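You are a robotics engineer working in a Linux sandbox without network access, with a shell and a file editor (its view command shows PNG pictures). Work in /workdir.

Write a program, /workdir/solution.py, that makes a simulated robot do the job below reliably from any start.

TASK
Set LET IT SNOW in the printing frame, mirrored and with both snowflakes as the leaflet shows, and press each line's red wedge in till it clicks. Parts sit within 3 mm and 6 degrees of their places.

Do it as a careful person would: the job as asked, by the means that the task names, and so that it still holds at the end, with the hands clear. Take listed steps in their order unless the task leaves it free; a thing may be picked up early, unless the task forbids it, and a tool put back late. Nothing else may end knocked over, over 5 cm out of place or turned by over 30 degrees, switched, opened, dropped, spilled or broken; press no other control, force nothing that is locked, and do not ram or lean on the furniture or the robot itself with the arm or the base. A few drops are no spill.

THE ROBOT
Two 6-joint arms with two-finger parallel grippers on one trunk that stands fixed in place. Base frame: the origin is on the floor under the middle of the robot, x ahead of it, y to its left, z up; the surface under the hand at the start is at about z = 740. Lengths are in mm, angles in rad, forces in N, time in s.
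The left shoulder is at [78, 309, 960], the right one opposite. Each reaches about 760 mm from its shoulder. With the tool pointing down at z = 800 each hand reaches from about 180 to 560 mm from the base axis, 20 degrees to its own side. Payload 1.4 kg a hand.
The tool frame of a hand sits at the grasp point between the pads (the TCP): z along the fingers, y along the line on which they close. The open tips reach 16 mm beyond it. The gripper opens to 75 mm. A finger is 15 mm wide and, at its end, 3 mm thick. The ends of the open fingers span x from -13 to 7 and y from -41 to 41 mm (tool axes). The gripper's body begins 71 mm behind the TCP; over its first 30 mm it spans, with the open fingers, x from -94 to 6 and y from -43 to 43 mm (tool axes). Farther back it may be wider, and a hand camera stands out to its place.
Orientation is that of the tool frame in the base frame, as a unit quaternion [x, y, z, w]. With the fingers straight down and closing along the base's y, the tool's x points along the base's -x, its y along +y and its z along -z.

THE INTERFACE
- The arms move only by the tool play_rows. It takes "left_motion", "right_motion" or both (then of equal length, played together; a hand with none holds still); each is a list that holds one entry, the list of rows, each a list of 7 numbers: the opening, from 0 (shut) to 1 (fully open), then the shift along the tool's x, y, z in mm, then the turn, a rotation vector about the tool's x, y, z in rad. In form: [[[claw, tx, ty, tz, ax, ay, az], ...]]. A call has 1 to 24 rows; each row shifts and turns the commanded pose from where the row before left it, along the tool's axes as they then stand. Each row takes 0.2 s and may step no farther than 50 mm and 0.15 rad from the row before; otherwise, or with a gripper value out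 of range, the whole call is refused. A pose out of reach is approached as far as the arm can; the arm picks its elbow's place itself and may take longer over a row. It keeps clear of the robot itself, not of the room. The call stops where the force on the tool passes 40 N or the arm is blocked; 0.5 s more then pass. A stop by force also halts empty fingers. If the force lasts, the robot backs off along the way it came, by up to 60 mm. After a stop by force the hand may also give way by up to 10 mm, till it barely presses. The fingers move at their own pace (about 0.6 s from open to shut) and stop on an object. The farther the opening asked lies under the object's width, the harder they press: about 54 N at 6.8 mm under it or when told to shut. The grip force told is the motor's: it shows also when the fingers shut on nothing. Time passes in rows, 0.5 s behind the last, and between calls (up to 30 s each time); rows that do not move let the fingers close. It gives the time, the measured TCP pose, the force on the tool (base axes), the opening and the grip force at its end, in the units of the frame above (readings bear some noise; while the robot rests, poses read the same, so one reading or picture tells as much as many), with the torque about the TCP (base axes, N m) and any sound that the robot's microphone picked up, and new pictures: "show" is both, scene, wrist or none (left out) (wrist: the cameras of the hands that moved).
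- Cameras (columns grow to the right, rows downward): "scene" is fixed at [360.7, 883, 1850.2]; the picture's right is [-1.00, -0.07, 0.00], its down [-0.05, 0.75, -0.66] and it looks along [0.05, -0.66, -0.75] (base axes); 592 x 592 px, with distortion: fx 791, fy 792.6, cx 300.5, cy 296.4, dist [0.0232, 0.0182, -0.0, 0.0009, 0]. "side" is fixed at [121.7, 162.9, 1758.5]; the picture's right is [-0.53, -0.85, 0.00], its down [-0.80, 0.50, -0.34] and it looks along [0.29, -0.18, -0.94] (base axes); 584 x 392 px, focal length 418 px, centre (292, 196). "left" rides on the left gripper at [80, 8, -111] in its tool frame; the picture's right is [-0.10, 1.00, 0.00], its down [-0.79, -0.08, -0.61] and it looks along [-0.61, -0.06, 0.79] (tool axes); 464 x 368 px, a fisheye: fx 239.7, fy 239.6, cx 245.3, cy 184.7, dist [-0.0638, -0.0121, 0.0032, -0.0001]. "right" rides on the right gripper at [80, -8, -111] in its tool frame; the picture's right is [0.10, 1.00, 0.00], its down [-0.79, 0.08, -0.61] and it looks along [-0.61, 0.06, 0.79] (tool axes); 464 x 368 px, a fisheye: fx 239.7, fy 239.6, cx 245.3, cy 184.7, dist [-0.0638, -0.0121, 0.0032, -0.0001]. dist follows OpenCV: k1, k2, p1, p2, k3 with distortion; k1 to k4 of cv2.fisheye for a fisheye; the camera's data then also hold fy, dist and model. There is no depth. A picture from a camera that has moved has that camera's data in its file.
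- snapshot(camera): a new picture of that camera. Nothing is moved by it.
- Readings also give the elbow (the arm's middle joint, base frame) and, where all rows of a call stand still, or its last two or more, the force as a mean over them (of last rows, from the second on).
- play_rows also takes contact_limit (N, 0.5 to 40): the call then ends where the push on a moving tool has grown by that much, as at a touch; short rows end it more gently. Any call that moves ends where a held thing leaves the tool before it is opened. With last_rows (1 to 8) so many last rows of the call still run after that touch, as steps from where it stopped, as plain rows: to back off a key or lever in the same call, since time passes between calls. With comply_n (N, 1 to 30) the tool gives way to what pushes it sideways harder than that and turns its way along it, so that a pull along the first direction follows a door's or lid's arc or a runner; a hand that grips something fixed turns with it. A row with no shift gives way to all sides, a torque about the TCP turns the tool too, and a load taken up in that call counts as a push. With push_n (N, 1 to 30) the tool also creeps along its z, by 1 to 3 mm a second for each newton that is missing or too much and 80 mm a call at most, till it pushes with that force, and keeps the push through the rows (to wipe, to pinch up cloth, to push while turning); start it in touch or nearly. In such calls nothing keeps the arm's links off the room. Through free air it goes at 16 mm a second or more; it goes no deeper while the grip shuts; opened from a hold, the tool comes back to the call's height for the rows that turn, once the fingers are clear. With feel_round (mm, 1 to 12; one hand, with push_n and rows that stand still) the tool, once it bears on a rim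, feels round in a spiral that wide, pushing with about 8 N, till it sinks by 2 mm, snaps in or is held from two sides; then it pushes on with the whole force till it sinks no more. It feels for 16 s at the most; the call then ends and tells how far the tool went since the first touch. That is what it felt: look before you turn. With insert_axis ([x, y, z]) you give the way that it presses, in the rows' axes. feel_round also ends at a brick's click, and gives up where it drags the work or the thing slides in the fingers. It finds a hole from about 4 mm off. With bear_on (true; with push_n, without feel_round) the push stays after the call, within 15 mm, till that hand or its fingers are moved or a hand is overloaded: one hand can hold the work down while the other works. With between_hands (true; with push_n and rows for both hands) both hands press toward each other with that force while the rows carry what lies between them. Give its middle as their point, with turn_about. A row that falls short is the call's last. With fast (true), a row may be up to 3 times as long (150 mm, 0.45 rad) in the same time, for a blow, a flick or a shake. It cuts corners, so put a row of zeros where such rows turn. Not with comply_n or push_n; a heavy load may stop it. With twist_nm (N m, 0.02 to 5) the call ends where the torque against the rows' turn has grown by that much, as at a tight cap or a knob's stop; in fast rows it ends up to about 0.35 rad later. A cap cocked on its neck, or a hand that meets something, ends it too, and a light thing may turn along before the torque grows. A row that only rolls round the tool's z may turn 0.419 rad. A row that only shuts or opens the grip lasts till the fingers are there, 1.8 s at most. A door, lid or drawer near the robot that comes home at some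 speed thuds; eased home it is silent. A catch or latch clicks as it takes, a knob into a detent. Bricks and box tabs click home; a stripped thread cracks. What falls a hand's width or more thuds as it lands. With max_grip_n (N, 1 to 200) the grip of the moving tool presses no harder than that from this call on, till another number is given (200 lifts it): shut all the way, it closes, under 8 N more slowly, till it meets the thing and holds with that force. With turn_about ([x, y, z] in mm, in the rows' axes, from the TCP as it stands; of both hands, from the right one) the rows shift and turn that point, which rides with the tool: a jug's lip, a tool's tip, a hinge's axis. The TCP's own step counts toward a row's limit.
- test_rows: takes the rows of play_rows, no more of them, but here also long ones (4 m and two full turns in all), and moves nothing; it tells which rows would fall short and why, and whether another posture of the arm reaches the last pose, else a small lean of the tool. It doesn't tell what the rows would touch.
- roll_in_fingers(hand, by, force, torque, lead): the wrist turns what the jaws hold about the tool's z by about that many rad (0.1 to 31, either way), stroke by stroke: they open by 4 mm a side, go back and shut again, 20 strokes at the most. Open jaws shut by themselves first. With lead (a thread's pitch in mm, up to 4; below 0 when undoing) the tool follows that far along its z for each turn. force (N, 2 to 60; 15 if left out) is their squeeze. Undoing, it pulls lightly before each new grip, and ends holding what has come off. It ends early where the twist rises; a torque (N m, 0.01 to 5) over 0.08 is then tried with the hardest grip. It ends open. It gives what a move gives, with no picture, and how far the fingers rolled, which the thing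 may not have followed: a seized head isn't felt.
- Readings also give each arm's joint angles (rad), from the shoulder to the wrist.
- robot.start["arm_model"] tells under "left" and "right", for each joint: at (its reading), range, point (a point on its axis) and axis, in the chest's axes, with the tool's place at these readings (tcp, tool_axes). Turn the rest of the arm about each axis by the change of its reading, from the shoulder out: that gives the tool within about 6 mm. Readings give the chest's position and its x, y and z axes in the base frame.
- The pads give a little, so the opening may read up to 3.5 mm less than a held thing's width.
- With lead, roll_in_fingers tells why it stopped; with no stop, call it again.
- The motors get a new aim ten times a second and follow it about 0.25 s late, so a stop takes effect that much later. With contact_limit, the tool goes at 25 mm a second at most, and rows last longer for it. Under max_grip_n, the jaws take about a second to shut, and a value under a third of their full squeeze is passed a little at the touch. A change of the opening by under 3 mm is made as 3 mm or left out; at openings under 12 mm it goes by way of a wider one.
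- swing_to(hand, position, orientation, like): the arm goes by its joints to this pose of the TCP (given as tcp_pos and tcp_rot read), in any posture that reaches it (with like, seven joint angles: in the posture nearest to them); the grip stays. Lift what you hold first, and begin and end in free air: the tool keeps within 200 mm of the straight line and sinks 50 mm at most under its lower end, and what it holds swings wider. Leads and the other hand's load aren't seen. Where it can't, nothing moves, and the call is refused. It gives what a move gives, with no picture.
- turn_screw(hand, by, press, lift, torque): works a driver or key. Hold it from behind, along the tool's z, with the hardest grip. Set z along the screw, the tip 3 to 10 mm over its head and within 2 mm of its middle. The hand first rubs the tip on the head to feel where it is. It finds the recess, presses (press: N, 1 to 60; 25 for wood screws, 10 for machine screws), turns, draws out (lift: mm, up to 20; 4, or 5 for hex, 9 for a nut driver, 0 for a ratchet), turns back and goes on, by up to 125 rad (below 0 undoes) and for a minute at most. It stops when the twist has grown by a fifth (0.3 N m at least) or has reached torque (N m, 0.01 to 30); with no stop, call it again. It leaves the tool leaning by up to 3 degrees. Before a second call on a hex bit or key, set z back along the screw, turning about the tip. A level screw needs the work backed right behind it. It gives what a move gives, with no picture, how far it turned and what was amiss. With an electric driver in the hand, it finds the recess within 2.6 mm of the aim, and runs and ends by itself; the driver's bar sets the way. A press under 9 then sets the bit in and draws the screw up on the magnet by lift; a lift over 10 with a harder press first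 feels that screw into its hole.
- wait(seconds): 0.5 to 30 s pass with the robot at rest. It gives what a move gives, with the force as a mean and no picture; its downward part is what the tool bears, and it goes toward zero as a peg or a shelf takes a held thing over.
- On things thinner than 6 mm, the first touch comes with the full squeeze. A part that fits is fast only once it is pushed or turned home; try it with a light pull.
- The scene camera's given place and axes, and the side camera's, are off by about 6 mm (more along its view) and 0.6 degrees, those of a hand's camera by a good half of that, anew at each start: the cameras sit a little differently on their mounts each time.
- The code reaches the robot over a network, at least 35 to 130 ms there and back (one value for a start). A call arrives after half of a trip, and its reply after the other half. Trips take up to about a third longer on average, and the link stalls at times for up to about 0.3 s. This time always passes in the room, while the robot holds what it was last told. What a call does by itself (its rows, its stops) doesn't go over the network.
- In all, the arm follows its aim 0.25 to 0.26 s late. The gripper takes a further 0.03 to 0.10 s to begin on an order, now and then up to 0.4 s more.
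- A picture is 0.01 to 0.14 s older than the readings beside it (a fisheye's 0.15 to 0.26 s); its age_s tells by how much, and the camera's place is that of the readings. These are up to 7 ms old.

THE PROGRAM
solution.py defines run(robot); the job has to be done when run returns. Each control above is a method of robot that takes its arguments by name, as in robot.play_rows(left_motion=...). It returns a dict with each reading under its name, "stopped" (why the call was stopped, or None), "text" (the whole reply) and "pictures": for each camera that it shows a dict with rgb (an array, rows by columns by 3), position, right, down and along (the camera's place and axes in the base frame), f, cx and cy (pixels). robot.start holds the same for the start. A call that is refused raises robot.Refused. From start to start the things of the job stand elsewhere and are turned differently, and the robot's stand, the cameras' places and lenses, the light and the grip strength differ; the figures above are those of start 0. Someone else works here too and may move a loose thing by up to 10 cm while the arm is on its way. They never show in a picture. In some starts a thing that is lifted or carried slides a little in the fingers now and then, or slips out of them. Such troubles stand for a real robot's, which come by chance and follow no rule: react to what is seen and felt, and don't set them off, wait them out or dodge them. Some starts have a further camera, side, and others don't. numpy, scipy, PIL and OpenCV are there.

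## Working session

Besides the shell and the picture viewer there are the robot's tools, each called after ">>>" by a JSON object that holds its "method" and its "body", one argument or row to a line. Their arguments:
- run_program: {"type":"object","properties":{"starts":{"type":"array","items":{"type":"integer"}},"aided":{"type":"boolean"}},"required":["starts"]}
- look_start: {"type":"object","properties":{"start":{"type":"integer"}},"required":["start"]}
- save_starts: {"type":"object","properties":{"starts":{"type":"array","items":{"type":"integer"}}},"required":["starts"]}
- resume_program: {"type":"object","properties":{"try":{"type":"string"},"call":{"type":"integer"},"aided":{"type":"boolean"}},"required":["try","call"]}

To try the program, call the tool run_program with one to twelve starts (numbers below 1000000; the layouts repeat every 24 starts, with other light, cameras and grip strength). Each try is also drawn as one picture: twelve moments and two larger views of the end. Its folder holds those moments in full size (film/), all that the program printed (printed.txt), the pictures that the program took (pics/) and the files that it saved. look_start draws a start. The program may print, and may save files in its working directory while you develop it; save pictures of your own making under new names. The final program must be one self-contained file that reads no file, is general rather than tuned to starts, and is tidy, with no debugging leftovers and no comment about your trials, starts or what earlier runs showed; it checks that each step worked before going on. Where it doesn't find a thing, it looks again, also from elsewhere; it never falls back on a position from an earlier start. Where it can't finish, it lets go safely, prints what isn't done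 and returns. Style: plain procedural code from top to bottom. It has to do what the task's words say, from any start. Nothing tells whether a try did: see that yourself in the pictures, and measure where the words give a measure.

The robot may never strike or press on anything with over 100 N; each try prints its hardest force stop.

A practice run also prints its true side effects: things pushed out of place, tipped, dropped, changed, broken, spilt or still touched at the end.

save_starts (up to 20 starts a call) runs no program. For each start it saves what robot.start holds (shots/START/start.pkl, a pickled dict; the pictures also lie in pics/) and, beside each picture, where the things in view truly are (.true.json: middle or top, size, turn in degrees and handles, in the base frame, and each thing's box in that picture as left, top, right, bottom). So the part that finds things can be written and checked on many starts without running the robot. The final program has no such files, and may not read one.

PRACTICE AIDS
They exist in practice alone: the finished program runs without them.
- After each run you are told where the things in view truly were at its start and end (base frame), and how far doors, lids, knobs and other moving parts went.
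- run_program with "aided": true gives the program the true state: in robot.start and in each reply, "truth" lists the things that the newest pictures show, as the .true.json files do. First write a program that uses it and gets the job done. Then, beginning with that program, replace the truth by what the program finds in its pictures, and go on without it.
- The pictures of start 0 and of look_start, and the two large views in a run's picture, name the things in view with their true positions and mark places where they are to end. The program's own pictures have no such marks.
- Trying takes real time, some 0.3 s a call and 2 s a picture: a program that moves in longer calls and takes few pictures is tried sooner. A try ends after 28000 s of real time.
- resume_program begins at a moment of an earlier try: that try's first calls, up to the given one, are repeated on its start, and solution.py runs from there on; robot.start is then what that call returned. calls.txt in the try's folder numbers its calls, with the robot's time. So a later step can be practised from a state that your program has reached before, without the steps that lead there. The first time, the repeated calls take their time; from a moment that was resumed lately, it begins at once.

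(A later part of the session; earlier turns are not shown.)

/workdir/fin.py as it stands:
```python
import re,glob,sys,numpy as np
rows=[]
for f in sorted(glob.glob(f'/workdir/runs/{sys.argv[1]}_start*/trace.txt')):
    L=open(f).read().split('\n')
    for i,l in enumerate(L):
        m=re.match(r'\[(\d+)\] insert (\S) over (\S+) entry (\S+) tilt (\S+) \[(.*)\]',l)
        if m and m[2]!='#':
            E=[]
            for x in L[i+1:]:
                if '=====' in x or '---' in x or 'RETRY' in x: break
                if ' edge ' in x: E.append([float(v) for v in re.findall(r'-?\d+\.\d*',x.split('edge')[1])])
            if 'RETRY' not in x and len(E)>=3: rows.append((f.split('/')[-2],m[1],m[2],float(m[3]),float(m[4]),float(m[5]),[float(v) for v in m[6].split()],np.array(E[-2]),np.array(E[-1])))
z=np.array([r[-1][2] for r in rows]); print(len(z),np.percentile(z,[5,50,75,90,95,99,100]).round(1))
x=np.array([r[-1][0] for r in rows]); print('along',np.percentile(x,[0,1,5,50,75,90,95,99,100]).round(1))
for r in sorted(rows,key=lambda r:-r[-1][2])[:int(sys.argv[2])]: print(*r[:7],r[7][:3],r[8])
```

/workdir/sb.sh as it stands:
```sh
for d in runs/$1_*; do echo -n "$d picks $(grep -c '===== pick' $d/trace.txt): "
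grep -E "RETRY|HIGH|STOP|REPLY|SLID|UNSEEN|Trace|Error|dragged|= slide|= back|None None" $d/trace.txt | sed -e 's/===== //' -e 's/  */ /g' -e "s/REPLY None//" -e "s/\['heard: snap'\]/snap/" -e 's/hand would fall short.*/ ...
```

>>> {"method": "run_program", "body": {
  "starts": [128,152,120,130,136,121,118,119,110,111,109,124]
}}

```text
start 128: the program ran to its end; ended at 994 s after 563 calls; force stops 0; side effects: none; picture: runs/027_start128/film.png
truly, at the start (base frame, mm): printing frame middle [553.0, -20.0, 748.0], turned -12.0 degrees; letter l block middle [588.0, -245.0, 756.0], turned -104.0 degrees; letter e block middle [535.0, 228.0, 756.0], turned 109.0 degrees; letter t block middle [503.0, -342.0, 756.0], turned -101.0 degrees; blank space block middle [495.0, 153.0, 754.0], turned -67.0 degrees; letter i block middle [576.0, 302.0, 756.0], turned 24.0 degrees; letter t block middle [514.0, -287.0, 756.0], turned -99.0 degrees; snowflake block middle [555.0, 175.0, 756.0], turned -71.0 degrees; letter s block middle [639.0, -312.0, 756.0], turned 76.0 degrees; letter n block middle [516.0, 280.0, 756.0], turned -72.0 degrees; letter o block middle [525.0, -232.0, 756.0], turned -103.0 degrees; letter w block middle [595.0, 250.0, 756.0], turned 21.0 degrees; snowflake block middle [577.0, -299.0, 756.0], turned -99.0 degrees; locking wedge middle [628.0, -367.0, 754.0], turned -101.0 degrees; locking wedge middle [476.0, 205.0, 754.0], turned -69.0 degrees; snowman hat middle [455.0, 605.0, 746.0], turned -90.0 degrees
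truly, at the end (base frame, mm): printing frame middle [553.0, -20.0, 748.0], turned -12.0 degrees; letter l block middle [605.0, -7.0, 758.0], turned -12.0 degrees; letter e block middle [588.0, -3.0, 758.0], turned -12.0 degrees; letter t block middle [529.0, 10.0, 758.0], turned -13.0 degrees; blank space block middle [556.0, 4.0, 756.0], turned -13.0 degrees; letter i block middle [544.0, 7.0, 758.0], turned -13.0 degrees; letter t block middle [571.0, 1.0, 758.0], turned -13.0 degrees; snowflake block middle [505.0, -34.0, 758.0], turned -12.0 degrees; letter s block middle [588.0, -52.0, 758.0], turned -12.0 degrees; letter n block middle [570.0, -48.0, 758.0], turned -12.0 degrees; letter o block middle [551.0, -44.0, 758.0], turned 168.0 degrees; letter w block middle [528.0, -39.0, 758.0], turned -12.0 degrees; snowflake block middle [607.0, -57.0, 758.0], turned 168.0 degrees; locking wedge middle [485.0, -29.0, 756.0], turned 166.0 degrees; locking wedge middle [512.0, 14.0, 756.0], turned -12.0 degrees; shallow type tray middle [535.0, 227.0, 744.0], turned -69.0 degrees
calls 563 cpu 128 {'snapshot': 184, 'test_rows': 31, 'play_rows': 746}

start 152: the program ran to its end; ended at 1017 s after 585 calls; force stops 0; side effects: none; picture: runs/027_start152/film.png
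truly, at the start (base frame, mm): printing frame middle [553.0, -20.0, 748.0], turned -12.0 degrees; letter l block middle [588.0, -245.0, 756.0], turned -104.0 degrees; letter e block middle [535.0, 228.0, 756.0], turned 109.0 degrees; letter t block middle [503.0, -342.0, 756.0], turned -101.0 degrees; blank space block middle [495.0, 153.0, 754.0], turned -67.0 degrees; letter i block middle [576.0, 302.0, 756.0], turned 24.0 degrees; letter t block middle [514.0, -287.0, 756.0], turned -99.0 degrees; snowflake block middle [555.0, 175.0, 756.0], turned -71.0 degrees; letter s block middle [639.0, -312.0, 756.0], turned 76.0 degrees; letter n block middle [516.0, 280.0, 756.0], turned -72.0 degrees; letter o block middle [525.0, -232.0, 756.0], turned -103.0 degrees; letter w block middle [595.0, 250.0, 756.0], turned 21.0 degrees; snowflake block middle [577.0, -299.0, 756.0], turned -99.0 degrees; locking wedge middle [628.0, -367.0, 754.0], turned -101.0 degrees; locking wedge middle [476.0, 205.0, 754.0], turned -69.0 degrees; snowman hat middle [455.0, 605.0, 746.0], turned -90.0 degrees
truly, at the end (base frame, mm): printing frame middle [553.0, -20.0, 748.0], turned -12.0 degrees; letter l block middle [605.0, -7.0, 758.0], turned -12.0 degrees; letter e block middle [588.0, -3.0, 758.0], turned -12.0 degrees; letter t block middle [529.0, 10.0, 758.0], turned -13.0 degrees; blank space block middle [556.0, 4.0, 756.0], turned -13.0 degrees; letter i block middle [544.0, 7.0, 758.0], turned -13.0 degrees; letter t block middle [571.0, 1.0, 758.0], turned -12.0 degrees; snowflake block middle [505.0, -34.0, 758.0], turned -12.0 degrees; letter s block middle [588.0, -52.0, 758.0], turned -12.0 degrees; letter n block middle [570.0, -48.0, 758.0], turned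 -12.0 degrees; letter o block middle [551.0, -44.0, 758.0], turned 168.0 degrees; letter w block middle [528.0, -39.0, 758.0], turned -12.0 degrees; snowflake block middle [607.0, -56.0, 758.0], turned 168.0 degrees; locking wedge middle [485.0, -29.0, 756.0], turned 168.0 degrees; locking wedge middle [512.0, 14.0, 756.0], turned -12.0 degrees; shallow type tray middle [535.0, 227.0, 744.0], turned -69.0 degrees
calls 585 cpu 149 {'snapshot': 176, 'play_rows': 742, 'test_rows': 43}

start 120: the program ran to its end; ended at 854 s after 487 calls; force stops 0; side effects: none; picture: runs/027_start120/film.png
truly, at the start (base frame, mm): printing frame middle [549.0, 32.0, 748.0], turned 3.0 degrees; letter l block middle [446.0, -175.0, 756.0], turned -76.0 degrees; letter e block middle [527.0, 266.0, 756.0], turned 91.0 degrees; letter t block middle [417.0, -301.0, 756.0], turned -73.0 degrees; blank space block middle [466.0, 207.0, 754.0], turned -85.0 degrees; letter i block middle [587.0, 326.0, 756.0], turned 6.0 degrees; letter t block middle [401.0, -247.0, 756.0], turned -71.0 degrees; snowflake block middle [530.0, 210.0, 756.0], turned -88.0 degrees; letter s block middle [523.0, -211.0, 756.0], turned 104.0 degrees; letter n block middle [523.0, 322.0, 756.0], turned -90.0 degrees; letter o block middle [385.0, -194.0, 756.0], turned -75.0 degrees; letter w block middle [590.0, 270.0, 756.0], turned 4.0 degrees; snowflake block middle [462.0, -229.0, 756.0], turned -71.0 degrees; locking wedge middle [539.0, -264.0, 754.0], turned -73.0 degrees; locking wedge middle [463.0, 263.0, 754.0], turned -87.0 degrees; shallow type tray middle [462.0, -229.0, 744.0], turned -73.0 degrees
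truly, at the end (base frame, mm): printing frame middle [549.0, 32.0, 748.0], turned 3.0 degrees; letter l block middle [595.0, 58.0, 758.0], turned 3.0 degrees; letter e block middle [579.0, 57.0, 758.0], turned 3.0 degrees; letter t block middle [518.0, 54.0, 758.0], turned 2.0 degrees; blank space block middle [545.0, 56.0, 756.0], turned 2.0 degrees; letter i block middle [533.0, 55.0, 758.0], turned 2.0 degrees; letter t block middle [561.0, 57.0, 758.0], turned 2.0 degrees; snowflake block middle [611.0, 11.0, 758.0], turned 3.0 degrees; letter s block middle [591.0, 10.0, 758.0], turned -177.0 degrees; letter n block middle [573.0, 9.0, 758.0], turned -177.0 degrees; letter o block middle [553.0, 8.0, 758.0], turned -177.0 degrees; letter w block middle [530.0, 7.0, 758.0], turned 3.0 degrees; snowflake block middle [506.0, 5.0, 758.0], turned 3.0 degrees; locking wedge middle [486.0, 5.0, 756.0], turned 2.0 degrees; locking wedge middle [500.0, 53.0, 756.0], turned 3.0 degrees; gate post middle [485.0, 535.0, 772.0], turned -90.0 degrees
calls 487 cpu 118 {'play_rows': 610, 'snapshot': 161, 'test_rows': 32}

start 130: the program ran to its end; ended at 941 s after 518 calls; force stops 0; side effects: none; picture: runs/027_start130/film.png
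truly, at the start (base frame, mm): printing frame middle [520.0, 28.0, 748.0], turned 37.0 degrees; letter l block middle [486.0, -200.0, 756.0], turned -79.0 degrees; letter e block middle [523.0, 266.0, 756.0], turned 82.0 degrees; letter t block middle [450.0, -324.0, 756.0], turned -76.0 degrees; blank space block middle [454.0, 217.0, 754.0], turned -94.0 degrees; letter i block middle [593.0, 315.0, 756.0], turned -3.0 degrees; letter t block middle [437.0, -269.0, 756.0], turned -74.0 degrees; snowflake block middle [517.0, 210.0, 756.0], turned -98.0 degrees; letter s block middle [561.0, -239.0, 756.0], turned 101.0 degrees; letter n block middle [529.0, 321.0, 756.0], turned -99.0 degrees; letter o block middle [424.0, -215.0, 756.0], turned -78.0 degrees; letter w block middle [587.0, 259.0, 756.0], turned -5.0 degrees; snowflake block middle [499.0, -254.0, 756.0], turned -74.0 degrees; locking wedge middle [574.0, -294.0, 754.0], turned -76.0 degrees; locking wedge middle [460.0, 272.0, 754.0], turned -96.0 degrees; shallow type tray middle [499.0, -254.0, 744.0], turned -76.0 degrees
truly, at the end (base frame, mm): printing frame middle [520.0, 28.0, 748.0], turned 37.0 degrees; letter l block middle [544.0, 76.0, 758.0], turned 37.0 degrees; letter e block middle [530.0, 66.0, 758.0], turned 37.0 degrees; letter t block middle [482.0, 29.0, 758.0], turned 37.0 degrees; blank space block middle [504.0, 46.0, 756.0], turned 37.0 degrees; letter i block middle [494.0, 38.0, 758.0], turned 37.0 degrees; letter t block middle [516.0, 55.0, 758.0], turned 37.0 degrees; snowflake block middle [499.0, -17.0, 758.0], turned -143.0 degrees; letter s block middle [567.0, 34.0, 758.0], turned -143.0 degrees; letter n block middle [552.0, 23.0, 758.0], turned -143.0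 degrees; letter o block middle [537.0, 11.0, 758.0], turned -143.0 degrees; letter w block middle [519.0, -3.0, 758.0], turned 37.0 degrees; snowflake block middle [583.0, 45.0, 758.0], turned 37.0 degrees; locking wedge middle [483.0, -30.0, 756.0], turned 38.0 degrees; locking wedge middle [468.0, 19.0, 756.0], turned 37.0 degrees; gate post middle [485.0, 535.0, 772.0], turned -90.0 degrees
calls 518 cpu 116 {'play_rows': 718, 'snapshot': 165, 'test_rows': 30}

start 136: the program ran to its end; ended at 935 s after 547 calls; force stops 0; side effects: none; picture: runs/027_start136/film.png
truly, at the start (base frame, mm): printing frame middle [566.0, -56.0, 748.0], turned -180.0 degrees; letter l block middle [471.0, -223.0, 756.0], turned -88.0 degrees; letter e block middle [449.0, 148.0, 756.0], turned 104.0 degrees; letter t block middle [417.0, -341.0, 756.0], turned -85.0 degrees; blank space block middle [402.0, 77.0, 754.0], turned -72.0 degrees; letter i block middle [495.0, 219.0, 756.0], turned 19.0 degrees; letter t block middle [412.0, -285.0, 756.0], turned -83.0 degrees; snowflake block middle [464.0, 94.0, 756.0], turned -76.0 degrees; letter s block middle [540.0, -273.0, 756.0], turned 92.0 degrees; letter n block middle [433.0, 202.0, 756.0], turned -77.0 degrees; letter o block middle [407.0, -229.0, 756.0], turned -86.0 degrees; letter w block middle [510.0, 165.0, 756.0], turned 17.0 degrees; snowflake block middle [476.0, -279.0, 756.0], turned -82.0 degrees; locking wedge middle [545.0, -329.0, 754.0], turned -85.0 degrees; locking wedge middle [387.0, 131.0, 754.0], turned -74.0 degrees; gate post middle [485.0, 435.0, 772.0], turned -90.0 degrees
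truly, at the end (base frame, mm): printing frame middle [566.0, -56.0, 748.0], turned -180.0 degrees; letter l block middle [519.0, -80.0, 758.0], turned -180.0 degrees; letter e block middle [536.0, -80.0, 758.0], turned -180.0 degrees; letter t block middle [596.0, -80.0, 758.0], turned -180.0 degrees; blank space block middle [569.0, -80.0, 756.0], turned -180.0 degrees; letter i block middle [581.0, -80.0, 758.0], turned 0.0 degrees; letter t block middle [553.0, -80.0, 758.0], turned -180.0 degrees; snowflake block middle [610.0, -32.0, 758.0], turned -180.0 degrees; letter s block middle [525.0, -32.0, 758.0], turned -180.0 degrees; letter n block middle [544.0, -32.0, 758.0], turned 0.0 degrees; letter o block middle [563.0, -32.0, 758.0], turned -180.0 degrees; letter w block middle [586.0, -32.0, 758.0], turned -180.0 degrees; snowflake block middle [506.0, -33.0, 758.0], turned -180.0 degrees; locking wedge middle [614.0, -80.0, 756.0], turned 0.0 degrees; locking wedge middle [630.0, -32.0, 756.0], turned -180.0 degrees; gate post middle [485.0, 435.0, 772.0], turned -90.0 degrees
calls 547 cpu 117 {'test_rows': 29, 'snapshot': 158, 'swing_to': 0, 'play_rows': 699}

start 121: the program ran to its end; ended at 1011 s after 556 calls; force stops 0; side effects: none; picture: runs/027_start121/film.png
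truly, at the start (base frame, mm): printing frame middle [485.0, -47.0, 748.0], turned -4.0 degrees; letter l block middle [586.0, -268.0, 756.0], turned -108.0 degrees; letter e block middle [570.0, 145.0, 756.0], turned 92.0 degrees; letter t block middle [495.0, -360.0, 756.0], turned -105.0 degrees; blank space block middle [509.0, 85.0, 754.0], turned -84.0 degrees; letter i block middle [631.0, 205.0, 756.0], turned 6.0 degrees; letter t block middle [509.0, -306.0, 756.0], turned -103.0 degrees; snowflake block middle [573.0, 89.0, 756.0], turned -88.0 degrees; letter s block middle [633.0, -339.0, 756.0], turned 72.0 degrees; letter n block middle [567.0, 201.0, 756.0], turned -89.0 degrees; letter o block middle [524.0, -252.0, 756.0], turned -106.0 degrees; letter w block middle [634.0, 149.0, 756.0], turned 4.0 degrees; snowflake block middle [571.0, -322.0, 756.0], turned -103.0 degrees; locking wedge middle [618.0, -393.0, 754.0], turned -105.0 degrees; locking wedge middle [506.0, 141.0, 754.0], turned -87.0 degrees; snowman hat middle [455.0, 555.0, 746.0], turned -90.0 degrees
truly, at the end (base frame, mm): printing frame middle [485.0, -47.0, 748.0], turned -4.0 degrees; letter l block middle [533.0, -26.0, 758.0], turned -4.0 degrees; letter e block middle [517.0, -25.0, 758.0], turned -4.0 degrees; letter t block middle [499.0, -24.0, 758.0], turned -4.0 degrees; blank space block middle [484.0, -22.0, 756.0], turned -4.0 degrees; letter i block middle [471.0, -22.0, 758.0], turned -4.0 degrees; letter t block middle [456.0, -21.0, 758.0], turned -4.0 degrees; snowflake block middle [438.0, -68.0, 758.0], turned 176.0 degrees; letter s block middle [524.0, -73.0, 758.0], turned -4.0 degrees; letter n block middle [505.0, -72.0, 758.0], turned -4.0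 degrees; letter o block middle [486.0, -71.0, 758.0], turned 176.0 degrees; letter w block middle [463.0, -70.0, 758.0], turned -3.0 degrees; snowflake block middle [543.0, -75.0, 758.0], turned 176.0 degrees; locking wedge middle [419.0, -66.0, 756.0], turned 176.0 degrees; locking wedge middle [438.0, -20.0, 756.0], turned -4.0 degrees; shallow type tray middle [571.0, -322.0, 744.0], turned -105.0 degrees
calls 556 cpu 159 {'play_rows': 691, 'test_rows': 35, 'snapshot': 175}

start 118: the program ran to its end; ended at 1207 s after 721 calls; force stops 0; side effects: none; picture: runs/027_start118/film.png
truly, at the start (base frame, mm): printing frame middle [646.0, 35.0, 748.0], turned -26.0 degrees; letter l block middle [520.0, -162.0, 756.0], turned -68.0 degrees; letter e block middle [575.0, 288.0, 756.0], turned 90.0 degrees; letter t block middle [509.0, -290.0, 756.0], turned -65.0 degrees; blank space block middle [513.0, 229.0, 754.0], turned -86.0 degrees; letter i block middle [637.0, 346.0, 756.0], turned 5.0 degrees; letter t block middle [486.0, -240.0, 756.0], turned -63.0 degrees; snowflake block middle [577.0, 232.0, 756.0], turned -90.0 degrees; letter s block middle [602.0, -186.0, 756.0], turned 112.0 degrees; letter n block middle [573.0, 344.0, 756.0], turned -91.0 degrees; letter o block middle [462.0, -189.0, 756.0], turned -66.0 degrees; letter w block middle [639.0, 290.0, 756.0], turned 3.0 degrees; snowflake block middle [544.0, -213.0, 756.0], turned -63.0 degrees; locking wedge middle [625.0, -236.0, 754.0], turned -65.0 degrees; locking wedge middle [511.0, 285.0, 754.0], turned -88.0 degrees; shallow type tray middle [544.0, -213.0, 744.0], turned -65.0 degrees
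truly, at the end (base frame, mm): printing frame middle [518.0, 78.0, 748.0], turned -29.0 degrees; letter l block middle [571.0, 76.0, 758.0], turned -29.0 degrees; letter e block middle [557.0, 84.0, 758.0], turned -29.0 degrees; letter t block middle [503.0, 113.0, 758.0], turned -29.0 degrees; blank space block middle [528.0, 100.0, 756.0], turned -29.0 degrees; letter i block middle [517.0, 106.0, 758.0], turned -29.0 degrees; letter t block middle [541.0, 93.0, 758.0], turned -29.0 degrees; snowflake block middle [560.0, 28.0, 758.0], turned -29.0 degrees; letter s block middle [543.0, 38.0, 758.0], turned 151.0 degrees; letter n block middle [527.0, 46.0, 758.0], turned 151.0 degrees; letter o block middle [509.0, 56.0, 758.0], turned -29.0 degrees; letter w block middle [489.0, 67.0, 758.0], turned -29.0 degrees; snowflake block middle [468.0, 78.0, 758.0], turned -29.0 degrees; locking wedge middle [450.0, 88.0, 756.0], turned 151.0 degrees; locking wedge middle [488.0, 122.0, 756.0], turned 151.0 degrees; shallow type tray middle [575.0, 288.0, 744.0], turned -88.0 degrees
calls 721 cpu 183 {'snapshot': 220, 'play_rows': 835, 'test_rows': 51}

start 119: the program ran to its end; ended at 814 s after 470 calls; force stops 0; side effects: none; picture: runs/027_start119/film.png
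truly, at the start (base frame, mm): printing frame middle [357.0, -60.0, 748.0], turned 177.0 degrees; letter l block middle [435.0, -284.0, 756.0], turned -112.0 degrees; letter e block middle [416.0, 159.0, 756.0], turned 101.0 degrees; letter t block middle [338.0, -369.0, 756.0], turned -108.0 degrees; blank space block middle [366.0, 91.0, 754.0], turned -75.0 degrees; letter i block middle [467.0, 227.0, 756.0], turned 15.0 degrees; letter t block middle [356.0, -316.0, 756.0], turned -106.0 degrees; snowflake block middle [428.0, 104.0, 756.0], turned -79.0 degrees; letter s block middle [477.0, -357.0, 756.0], turned 68.0 degrees; letter n block middle [404.0, 214.0, 756.0], turned -80.0 degrees; letter o block middle [374.0, -263.0, 756.0], turned -110.0 degrees; letter w block middle [479.0, 173.0, 756.0], turned 13.0 degrees; snowflake block middle [417.0, -337.0, 756.0], turned -106.0 degrees; locking wedge middle [459.0, -410.0, 754.0], turned -109.0 degrees; locking wedge middle [354.0, 145.0, 754.0], turned -78.0 degrees; gate post middle [435.0, 435.0, 772.0], turned -90.0 degrees
truly, at the end (base frame, mm): printing frame middle [357.0, -60.0, 748.0], turned 177.0 degrees; letter l block middle [308.0, -81.0, 758.0], turned 177.0 degrees; letter e block middle [325.0, -82.0, 758.0], turned 177.0 degrees; letter t block middle [385.0, -86.0, 758.0], turned 177.0 degrees; blank space block middle [358.0, -84.0, 756.0], turned -3.0 degrees; letter i block middle [370.0, -84.0, 758.0], turned -3.0 degrees; letter t block middle [342.0, -83.0, 758.0], turned 177.0 degrees; snowflake block middle [402.0, -38.0, 758.0], turned -3.0 degrees; letter s block middle [317.0, -34.0, 758.0], turned 177.0 degrees; letter n block middle [336.0, -35.0, 758.0],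 turned -3.0 degrees; letter o block middle [355.0, -36.0, 758.0], turned 177.0 degrees; letter w block middle [378.0, -37.0, 758.0], turned 177.0 degrees; snowflake block middle [298.0, -33.0, 758.0], turned 177.0 degrees; locking wedge middle [403.0, -87.0, 756.0], turned 177.0 degrees; locking wedge middle [422.0, -39.0, 756.0], turned -3.0 degrees; shallow type tray middle [417.0, -337.0, 744.0], turned -109.0 degrees
calls 470 cpu 122 {'snapshot': 158, 'play_rows': 590, 'test_rows': 40}

start 110: the program ran to its end; ended at 1009 s after 544 calls; force stops 0; side effects: none; picture: runs/027_start110/film.png
truly, at the start (base frame, mm): printing frame middle [464.0, 62.0, 748.0], turned 57.0 degrees; letter l block middle [402.0, -132.0, 756.0], turned -101.0 degrees; letter e block middle [442.0, 302.0, 756.0], turned 85.0 degrees; letter t block middle [323.0, -234.0, 756.0], turned -98.0 degrees; blank space block middle [374.0, 250.0, 754.0], turned -91.0 degrees; letter i block middle [509.0, 354.0, 756.0], turned 0.0 degrees; letter t block middle [331.0, -179.0, 756.0], turned -96.0 degrees; snowflake block middle [438.0, 246.0, 756.0], turned -95.0 degrees; letter s block middle [458.0, -196.0, 756.0], turned 79.0 degrees; letter n block middle [445.0, 358.0, 756.0], turned -96.0 degrees; letter o block middle [339.0, -123.0, 756.0], turned -99.0 degrees; letter w block middle [506.0, 298.0, 756.0], turned -3.0 degrees; snowflake block middle [394.0, -188.0, 756.0], turned -95.0 degrees; locking wedge middle [450.0, -252.0, 754.0], turned -98.0 degrees; locking wedge middle [378.0, 306.0, 754.0], turned -93.0 degrees; letter a block middle [502.0, 242.0, 756.0], turned -91.0 degrees
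truly, at the end (base frame, mm): printing frame middle [464.0, 62.0, 748.0], turned 57.0 degrees; letter l block middle [469.0, 115.0, 758.0], turned 57.0 degrees; letter e block middle [460.0, 101.0, 758.0], turned 57.0 degrees; letter t block middle [451.0, 86.0, 758.0], turned 57.0 degrees; blank space block middle [443.0, 73.0, 756.0], turned 57.0 degrees; letter i block middle [436.0, 62.0, 758.0], turned -122.0 degrees; letter t block middle [427.0, 49.0, 758.0], turned 58.0 degrees; snowflake block middle [517.0, 100.0, 758.0], turned 57.0 degrees; letter s block middle [506.0, 83.0, 758.0], turned -123.0 degrees; letter n block middle [496.0, 68.0, 758.0], turned 58.0 degrees; letter o block middle [486.0, 51.0, 758.0], turned 57.0 degrees; letter w block middle [474.0, 32.0, 758.0], turned 57.0 degrees; snowflake block middle [460.0, 12.0, 758.0], turned -123.0 degrees; locking wedge middle [450.0, -5.0, 756.0], turned -122.0 degrees; locking wedge middle [418.0, 34.0, 756.0], turned 57.0 degrees; shallow type tray middle [442.0, 302.0, 744.0], turned -93.0 degrees
calls 544 cpu 135 {'test_rows': 40, 'play_rows': 717, 'snapshot': 172}

start 111: the program ran to its end; ended at 1348 s after 794 calls; force stops 0; side effects: none; picture: runs/027_start111/film.png
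truly, at the start (base frame, mm): printing frame middle [490.0, 27.0, 748.0], turned 89.0 degrees; letter l block middle [501.0, -180.0, 756.0], turned -100.0 degrees; letter e block middle [574.0, 289.0, 756.0], turned 65.0 degrees; letter t block middle [423.0, -283.0, 756.0], turned -97.0 degrees; blank space block middle [493.0, 263.0, 754.0], turned -111.0 degrees; letter i block middle [655.0, 315.0, 756.0], turned -20.0 degrees; letter t block middle [431.0, -227.0, 756.0], turned -95.0 degrees; snowflake block middle [552.0, 238.0, 756.0], turned -115.0 degrees; letter s block middle [557.0, -244.0, 756.0], turned 80.0 degrees; letter n block middle [596.0, 341.0, 756.0], turned -116.0 degrees; letter o block middle [438.0, -172.0, 756.0], turned -99.0 degrees; letter w block middle [633.0, 264.0, 756.0], turned -23.0 degrees; snowflake block middle [494.0, -235.0, 756.0], turned -95.0 degrees; locking wedge middle [550.0, -299.0, 754.0], turned -97.0 degrees; locking wedge middle [515.0, 315.0, 754.0], turned -113.0 degrees; shallow type tray middle [494.0, -235.0, 744.0], turned -97.0 degrees
truly, at the end (base frame, mm): printing frame middle [490.0, 27.0, 748.0], turned 89.0 degrees; letter l block middle [467.0, 74.0, 758.0], turned 89.0 degrees; letter e block middle [467.0, 58.0, 758.0], turned 89.0 degrees; letter t block middle [466.0, 40.0, 758.0], turned 89.0 degrees; blank space block middle [466.0, 25.0, 756.0], turned 89.0 degrees; letter i block middle [466.0, 12.0, 758.0], turned -91.0 degrees; letter t block middle [466.0, -3.0, 758.0], turned 89.0 degrees; snowflake block middle [515.0, 87.0, 758.0], turned 89.0 degrees; letter s block middle [515.0, 67.0, 758.0], turned 89.0 degrees; letter n block middle [514.0, 49.0, 758.0], turned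 89.0 degrees; letter o block middle [514.0, 29.0, 758.0], turned -91.0 degrees; letter w block middle [514.0, 5.0, 758.0], turned 88.0 degrees; snowflake block middle [513.0, -20.0, 758.0], turned -91.0 degrees; locking wedge middle [465.0, -21.0, 756.0], turned -91.0 degrees; locking wedge middle [513.0, -38.0, 756.0], turned -91.0 degrees; shallow type tray middle [494.0, -236.0, 744.0], turned -97.0 degrees
calls 794 cpu 173 {'test_rows': 55, 'snapshot': 236, 'play_rows': 997, 'swing_to': 1}

start 109: the program ran to its end; ended at 1060 s after 604 calls; force stops 0; side effects: none; picture: runs/027_start109/film.png
truly, at the start (base frame, mm): printing frame middle [403.0, -232.0, 748.0], turned -172.0 degrees; letter l block middle [320.0, -433.0, 756.0], turned -146.0 degrees; letter e block middle [680.0, -158.0, 756.0], turned 58.0 degrees; letter t block middle [191.0, -448.0, 756.0], turned -143.0 degrees; blank space block middle [597.0, -173.0, 754.0], turned -119.0 degrees; letter i block middle [764.0, -142.0, 756.0], turned -28.0 degrees; letter t block middle [236.0, -415.0, 756.0], turned -141.0 degrees; snowflake block middle [652.0, -206.0, 756.0], turned -122.0 degrees; letter s block middle [313.0, -518.0, 756.0], turned 34.0 degrees; letter n block middle [709.0, -110.0, 756.0], turned -124.0 degrees; letter o block middle [281.0, -381.0, 756.0], turned -145.0 degrees; letter w block middle [735.0, -190.0, 756.0], turned -30.0 degrees; snowflake block middle [274.0, -466.0, 756.0], turned -141.0 degrees; locking wedge middle [267.0, -551.0, 754.0], turned -144.0 degrees; locking wedge middle [625.0, -125.0, 754.0], turned -121.0 degrees; shallow type tray middle [274.0, -466.0, 744.0], turned -144.0 degrees
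truly, at the end (base frame, mm): printing frame middle [403.0, -232.0, 748.0], turned -172.0 degrees; letter l block middle [359.0, -262.0, 758.0], turned -172.0 degrees; letter e block middle [376.0, -260.0, 758.0], turned -172.0 degrees; letter t block middle [436.0, -252.0, 758.0], turned -172.0 degrees; blank space block middle [408.0, -256.0, 756.0], turned -172.0 degrees; letter i block middle [421.0, -254.0, 758.0], turned -172.0 degrees; letter t block middle [393.0, -258.0, 758.0], turned -172.0 degrees; snowflake block middle [443.0, -202.0, 758.0], turned -172.0 degrees; letter s block middle [359.0, -213.0, 758.0], turned 8.0 degrees; letter n block middle [377.0, -211.0, 758.0], turned -172.0 degrees; letter o block middle [397.0, -208.0, 758.0], turned -172.0 degrees; letter w block middle [420.0, -205.0, 758.0], turned -172.0 degrees; snowflake block middle [340.0, -216.0, 758.0], turned -172.0 degrees; locking wedge middle [454.0, -250.0, 756.0], turned -172.0 degrees; locking wedge middle [463.0, -200.0, 756.0], turned -173.0 degrees; shallow type tray middle [288.0, -483.0, 744.0], turned -144.0 degrees
calls 604 cpu 184 {'test_rows': 63, 'snapshot': 203, 'play_rows': 700}

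start 124: the program ran to its end; ended at 920 s after 544 calls; force stops 0; side effects: none; picture: runs/027_start124/film.png
truly, at the start (base frame, mm): printing frame middle [498.0, -335.0, 748.0], turned 33.0 degrees; letter l block middle [328.0, -457.0, 756.0], turned -126.0 degrees; letter e block middle [698.0, -143.0, 756.0], turned 30.0 degrees; letter t block middle [213.0, -516.0, 756.0], turned -123.0 degrees; blank space block middle [616.0, -117.0, 754.0], turned -146.0 degrees; letter i block middle [779.0, -168.0, 756.0], turned -55.0 degrees; letter t block middle [243.0, -469.0, 756.0], turned -121.0 degrees; snowflake block middle [650.0, -172.0, 756.0], turned -150.0 degrees; letter s block middle [351.0, -539.0, 756.0], turned 54.0 degrees; letter n block middle [745.0, -113.0, 756.0], turned -151.0 degrees; letter o block middle [274.0, -422.0, 756.0], turned -124.0 degrees; letter w block middle [731.0, -197.0, 756.0], turned -58.0 degrees; snowflake block middle [297.0, -504.0, 756.0], turned -121.0 degrees; locking wedge middle [320.0, -586.0, 754.0], turned -123.0 degrees; locking wedge middle [664.0, -88.0, 754.0], turned -148.0 degrees; letter h block middle [381.0, -492.0, 756.0], turned -123.0 degrees
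truly, at the end (base frame, mm): printing frame middle [498.0, -335.0, 748.0], turned 33.0 degrees; letter l block middle [525.0, -290.0, 758.0], turned 33.0 degrees; letter e block middle [511.0, -298.0, 758.0], turned 33.0 degrees; letter t block middle [460.0, -331.0, 758.0], turned 33.0 degrees; blank space block middle [483.0, -316.0, 756.0], turned -147.0 degrees; letter i block middle [473.0, -323.0, 758.0], turned -147.0 degrees; letter t block middle [496.0, -308.0, 758.0], turned 33.0 degrees; snowflake block middle [562.0, -322.0, 758.0], turned -147.0 degrees; letter s block middle [546.0, -333.0, 758.0], turned 33.0 degrees; letter n block middle [530.0, -343.0, 758.0], turned -147.0 degrees; letter o block middle [514.0, -353.0, 758.0], turned -147.0 degrees; letter w block middle [494.0, -366.0, 758.0], turned 33.0 degrees; snowflake block middle [474.0, -379.0, 758.0], turned -147.0 degrees; locking wedge middle [445.0, -341.0, 756.0], turned 33.0 degrees; locking wedge middle [457.0, -390.0, 756.0], turned -146.0 degrees; letter h block middle [381.0, -492.0, 756.0], turned -123.0 degrees
calls 544 cpu 156 {'play_rows': 641, 'test_rows': 53, 'snapshot': 180}
```

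```bash
cd /workdir && bash sb.sh 027 | head -120; python fin.py 027 10 | head -40
```

```text
runs/027_start109 picks 17: [73] slide tray 1 right [-65.28 30.64 0. 0. 0. -45. ] [2.42];[84] dragged 3.1 [-0.3 0.1 -0.7] [ 2.32 1.97 0.14 0.11 -0.07 0.66];[115] slide tray 2 right [ 4.42 -27.94 0. 0. 0. 0. ] [0.08];[126] dragged 3.1 [-0.9 1.4 -0.5] [-1.12 3.31 0.58 0.39 0.17 -0.29];[359]  snap;[557]  snap;[561] back tray 1 [56.82 36.99 0.79];[590] dragged 3.1 [-2.7 -0.5 0.5] [-2.68 -0.27 0.46 -0.04 0.18 -0.73];[602] back tray 1 [3.46 1.24 0.02];[602] back tray 2 [-12.79 16.17 0.01];
runs/027_start110 picks 19: [314]  snap;[446] SLID 4.3;[539]  snap;
runs/027_start111 picks 19: [280]  snap;[507] REPLY stopped in row 6 (left hand): the arm was blocked; the commanded pose is now t;[507] STOP stopped in row 6 (left hand): the arm was blocked; the commanded pose is now th;[529] RETRY;[553] RETRY;[595] RETRY;[610] RETRY;[629] RETRY;[664] RETRY;[681] RETRY;[700] RETRY;[716] RETRY;[732] RETRY;[756] RETRY;[771] RETRY;[788]  snap;
runs/027_start118 picks 23: [64] slide frame left [-184.56 -44.01 0. 0. 0. 0. ] [0.72];[85] slide frame left [-169.22 -23.77 0. 0. 0. 0. ] [0.65];[98] dragged 20.8 [ 6.3 -3.1 -1.9] [31.66 -2.59 9.66 0.28 -6.36 -1.69];[367]  snap;[384] RETRY pick;[656] RETRY pick;[716]  snap;
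runs/027_start119 picks 17: [261]  snap;[383] SLID 3.7;[464]  snap;
runs/027_start120 picks 16: [275]  snap;[481]  snap;
runs/027_start121 picks 20: [299]  snap;[551]  snap;
runs/027_start124 picks 16: [63] slide tray 1 right [-111.17 162.61 0. 0. 0. 15. ] [1.31];[76] dragged 2.9 [ 0.1 1.3 -0.3] [ 2.98 -3.27 0.04 -0.22 -0.42 -0.94];[288]  snap;[496]  snap;[500] back tray 1 [174.78 -79.26 -0.23];[530] dragged 2.9 [-1.8 -0.9 -1.2] [-0.06 3.16 1.21 0.47 0.16 0.1 ];[542] back tray 1 [ 4.45 -4.11 -0.01];
runs/027_start128 picks 20: [304]  snap;[557]  snap;
runs/027_start130 picks 17: [244]  snap;[513]  snap;
runs/027_start136 picks 17: [303]  snap;[541] REPLY stopped in row 6 (right hand): the arm was blocked; the commanded pose is now ;
runs/027_start152 picks 21: [308]  snap;[579]  snap;
144 [-0.3  1.2  1.6  1.9  2.2  2.8  3.3]
along [-9.1 -4.8 -2.7  2.3  3.2  4.2  4.7  5.8 11.6]
027_start110 169 T -1.1 -5.5 0.0 [-0.61, 0.64, 1.6, 0.77, 0.01, -1.52] [2.76 0.63 3.29] [ 2.76  0.63  3.29  0.16 -0.7  -0.16  3.24 -0.08  2.6 ]
027_start120 174 _ -1.0 -6.0 27.0 [-0.47, 0.82, 1.3, 0.56, 0.12, 0.53] [0.76 0.18 3.05] [ 0.76  0.18  3.05 -0.2  -0.23  0.11  5.35 -1.01  1.6 ]
027_start111 464 * -3.2 -5.7 27.0 [0.49, 0.85, 1.24, 0.69, 0.34, 1.02] [ 2.72 -0.47  2.55] [ 2.72 -0.47  2.55 -0.33 -0.68 -0.2   2.55 -1.83  1.3 ]
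027_start118 281 I -1.6 -8.2 27.0 [-0.46, 0.58, 1.71, 0.36, 0.1, -0.11] [ 1.68 -0.07  2.47] [ 1.68 -0.07  2.47  0.09 -0.36 -0.14  4.14 -0.59  2.5 ]
027_start121 184 T -1.9 -6.3 19.0 [0.54, 0.81, 1.27, 0.7, -0.08, -0.63] [ 0.69 -0.23  2.47] [ 0.69 -0.23  2.47 -0.3  -0.29  0.13  3.49 -0.28  2.6 ]
027_start111 105 L -9.0 -6.0 27.0 [0.7, 0.9, 1.14, 0.68, 0.25, 0.81] [ 2.1  -0.32  2.35] [ 2.1  -0.32  2.35 -0.27 -0.57 -0.09  5.48 -2.74  0.9 ]
027_start118 411 * -9.0 -6.0 39.0 [-0.47, 0.73, 1.53, 0.2, -0.13, 0.06] [1.48 1.09 2.35] [ 1.48  1.09  2.35  0.14 -0.63 -0.49  3.97  0.47  1.4 ]
027_start110 332 * -9.0 -6.0 0.0 [-0.51, 0.82, 1.29, 0.9, -0.01, -1.62] [1.82 0.72 2.17] [ 1.82  0.72  2.17  0.28 -0.28  0.19  2.83 -3.18 -0.2 ]
027_start111 132 E -1.9 -6.5 0.0 [-0.66, 0.93, 1.09, 1.0, 0.08, -0.95] [3.71 0.72 2.15] [ 3.71  0.72  2.15 -0.19 -1.27 -0.11  3.56  1.6   1.6 ]
027_start118 588 W -3.7 -5.5 28.0 [-0.46, 0.58, 1.71, 0.36, -0.15, 0.04] [1.79 1.4  2.07] [ 1.79  1.4   2.07  0.35 -0.95 -0.18  3.09 -0.03  3.  ]
```

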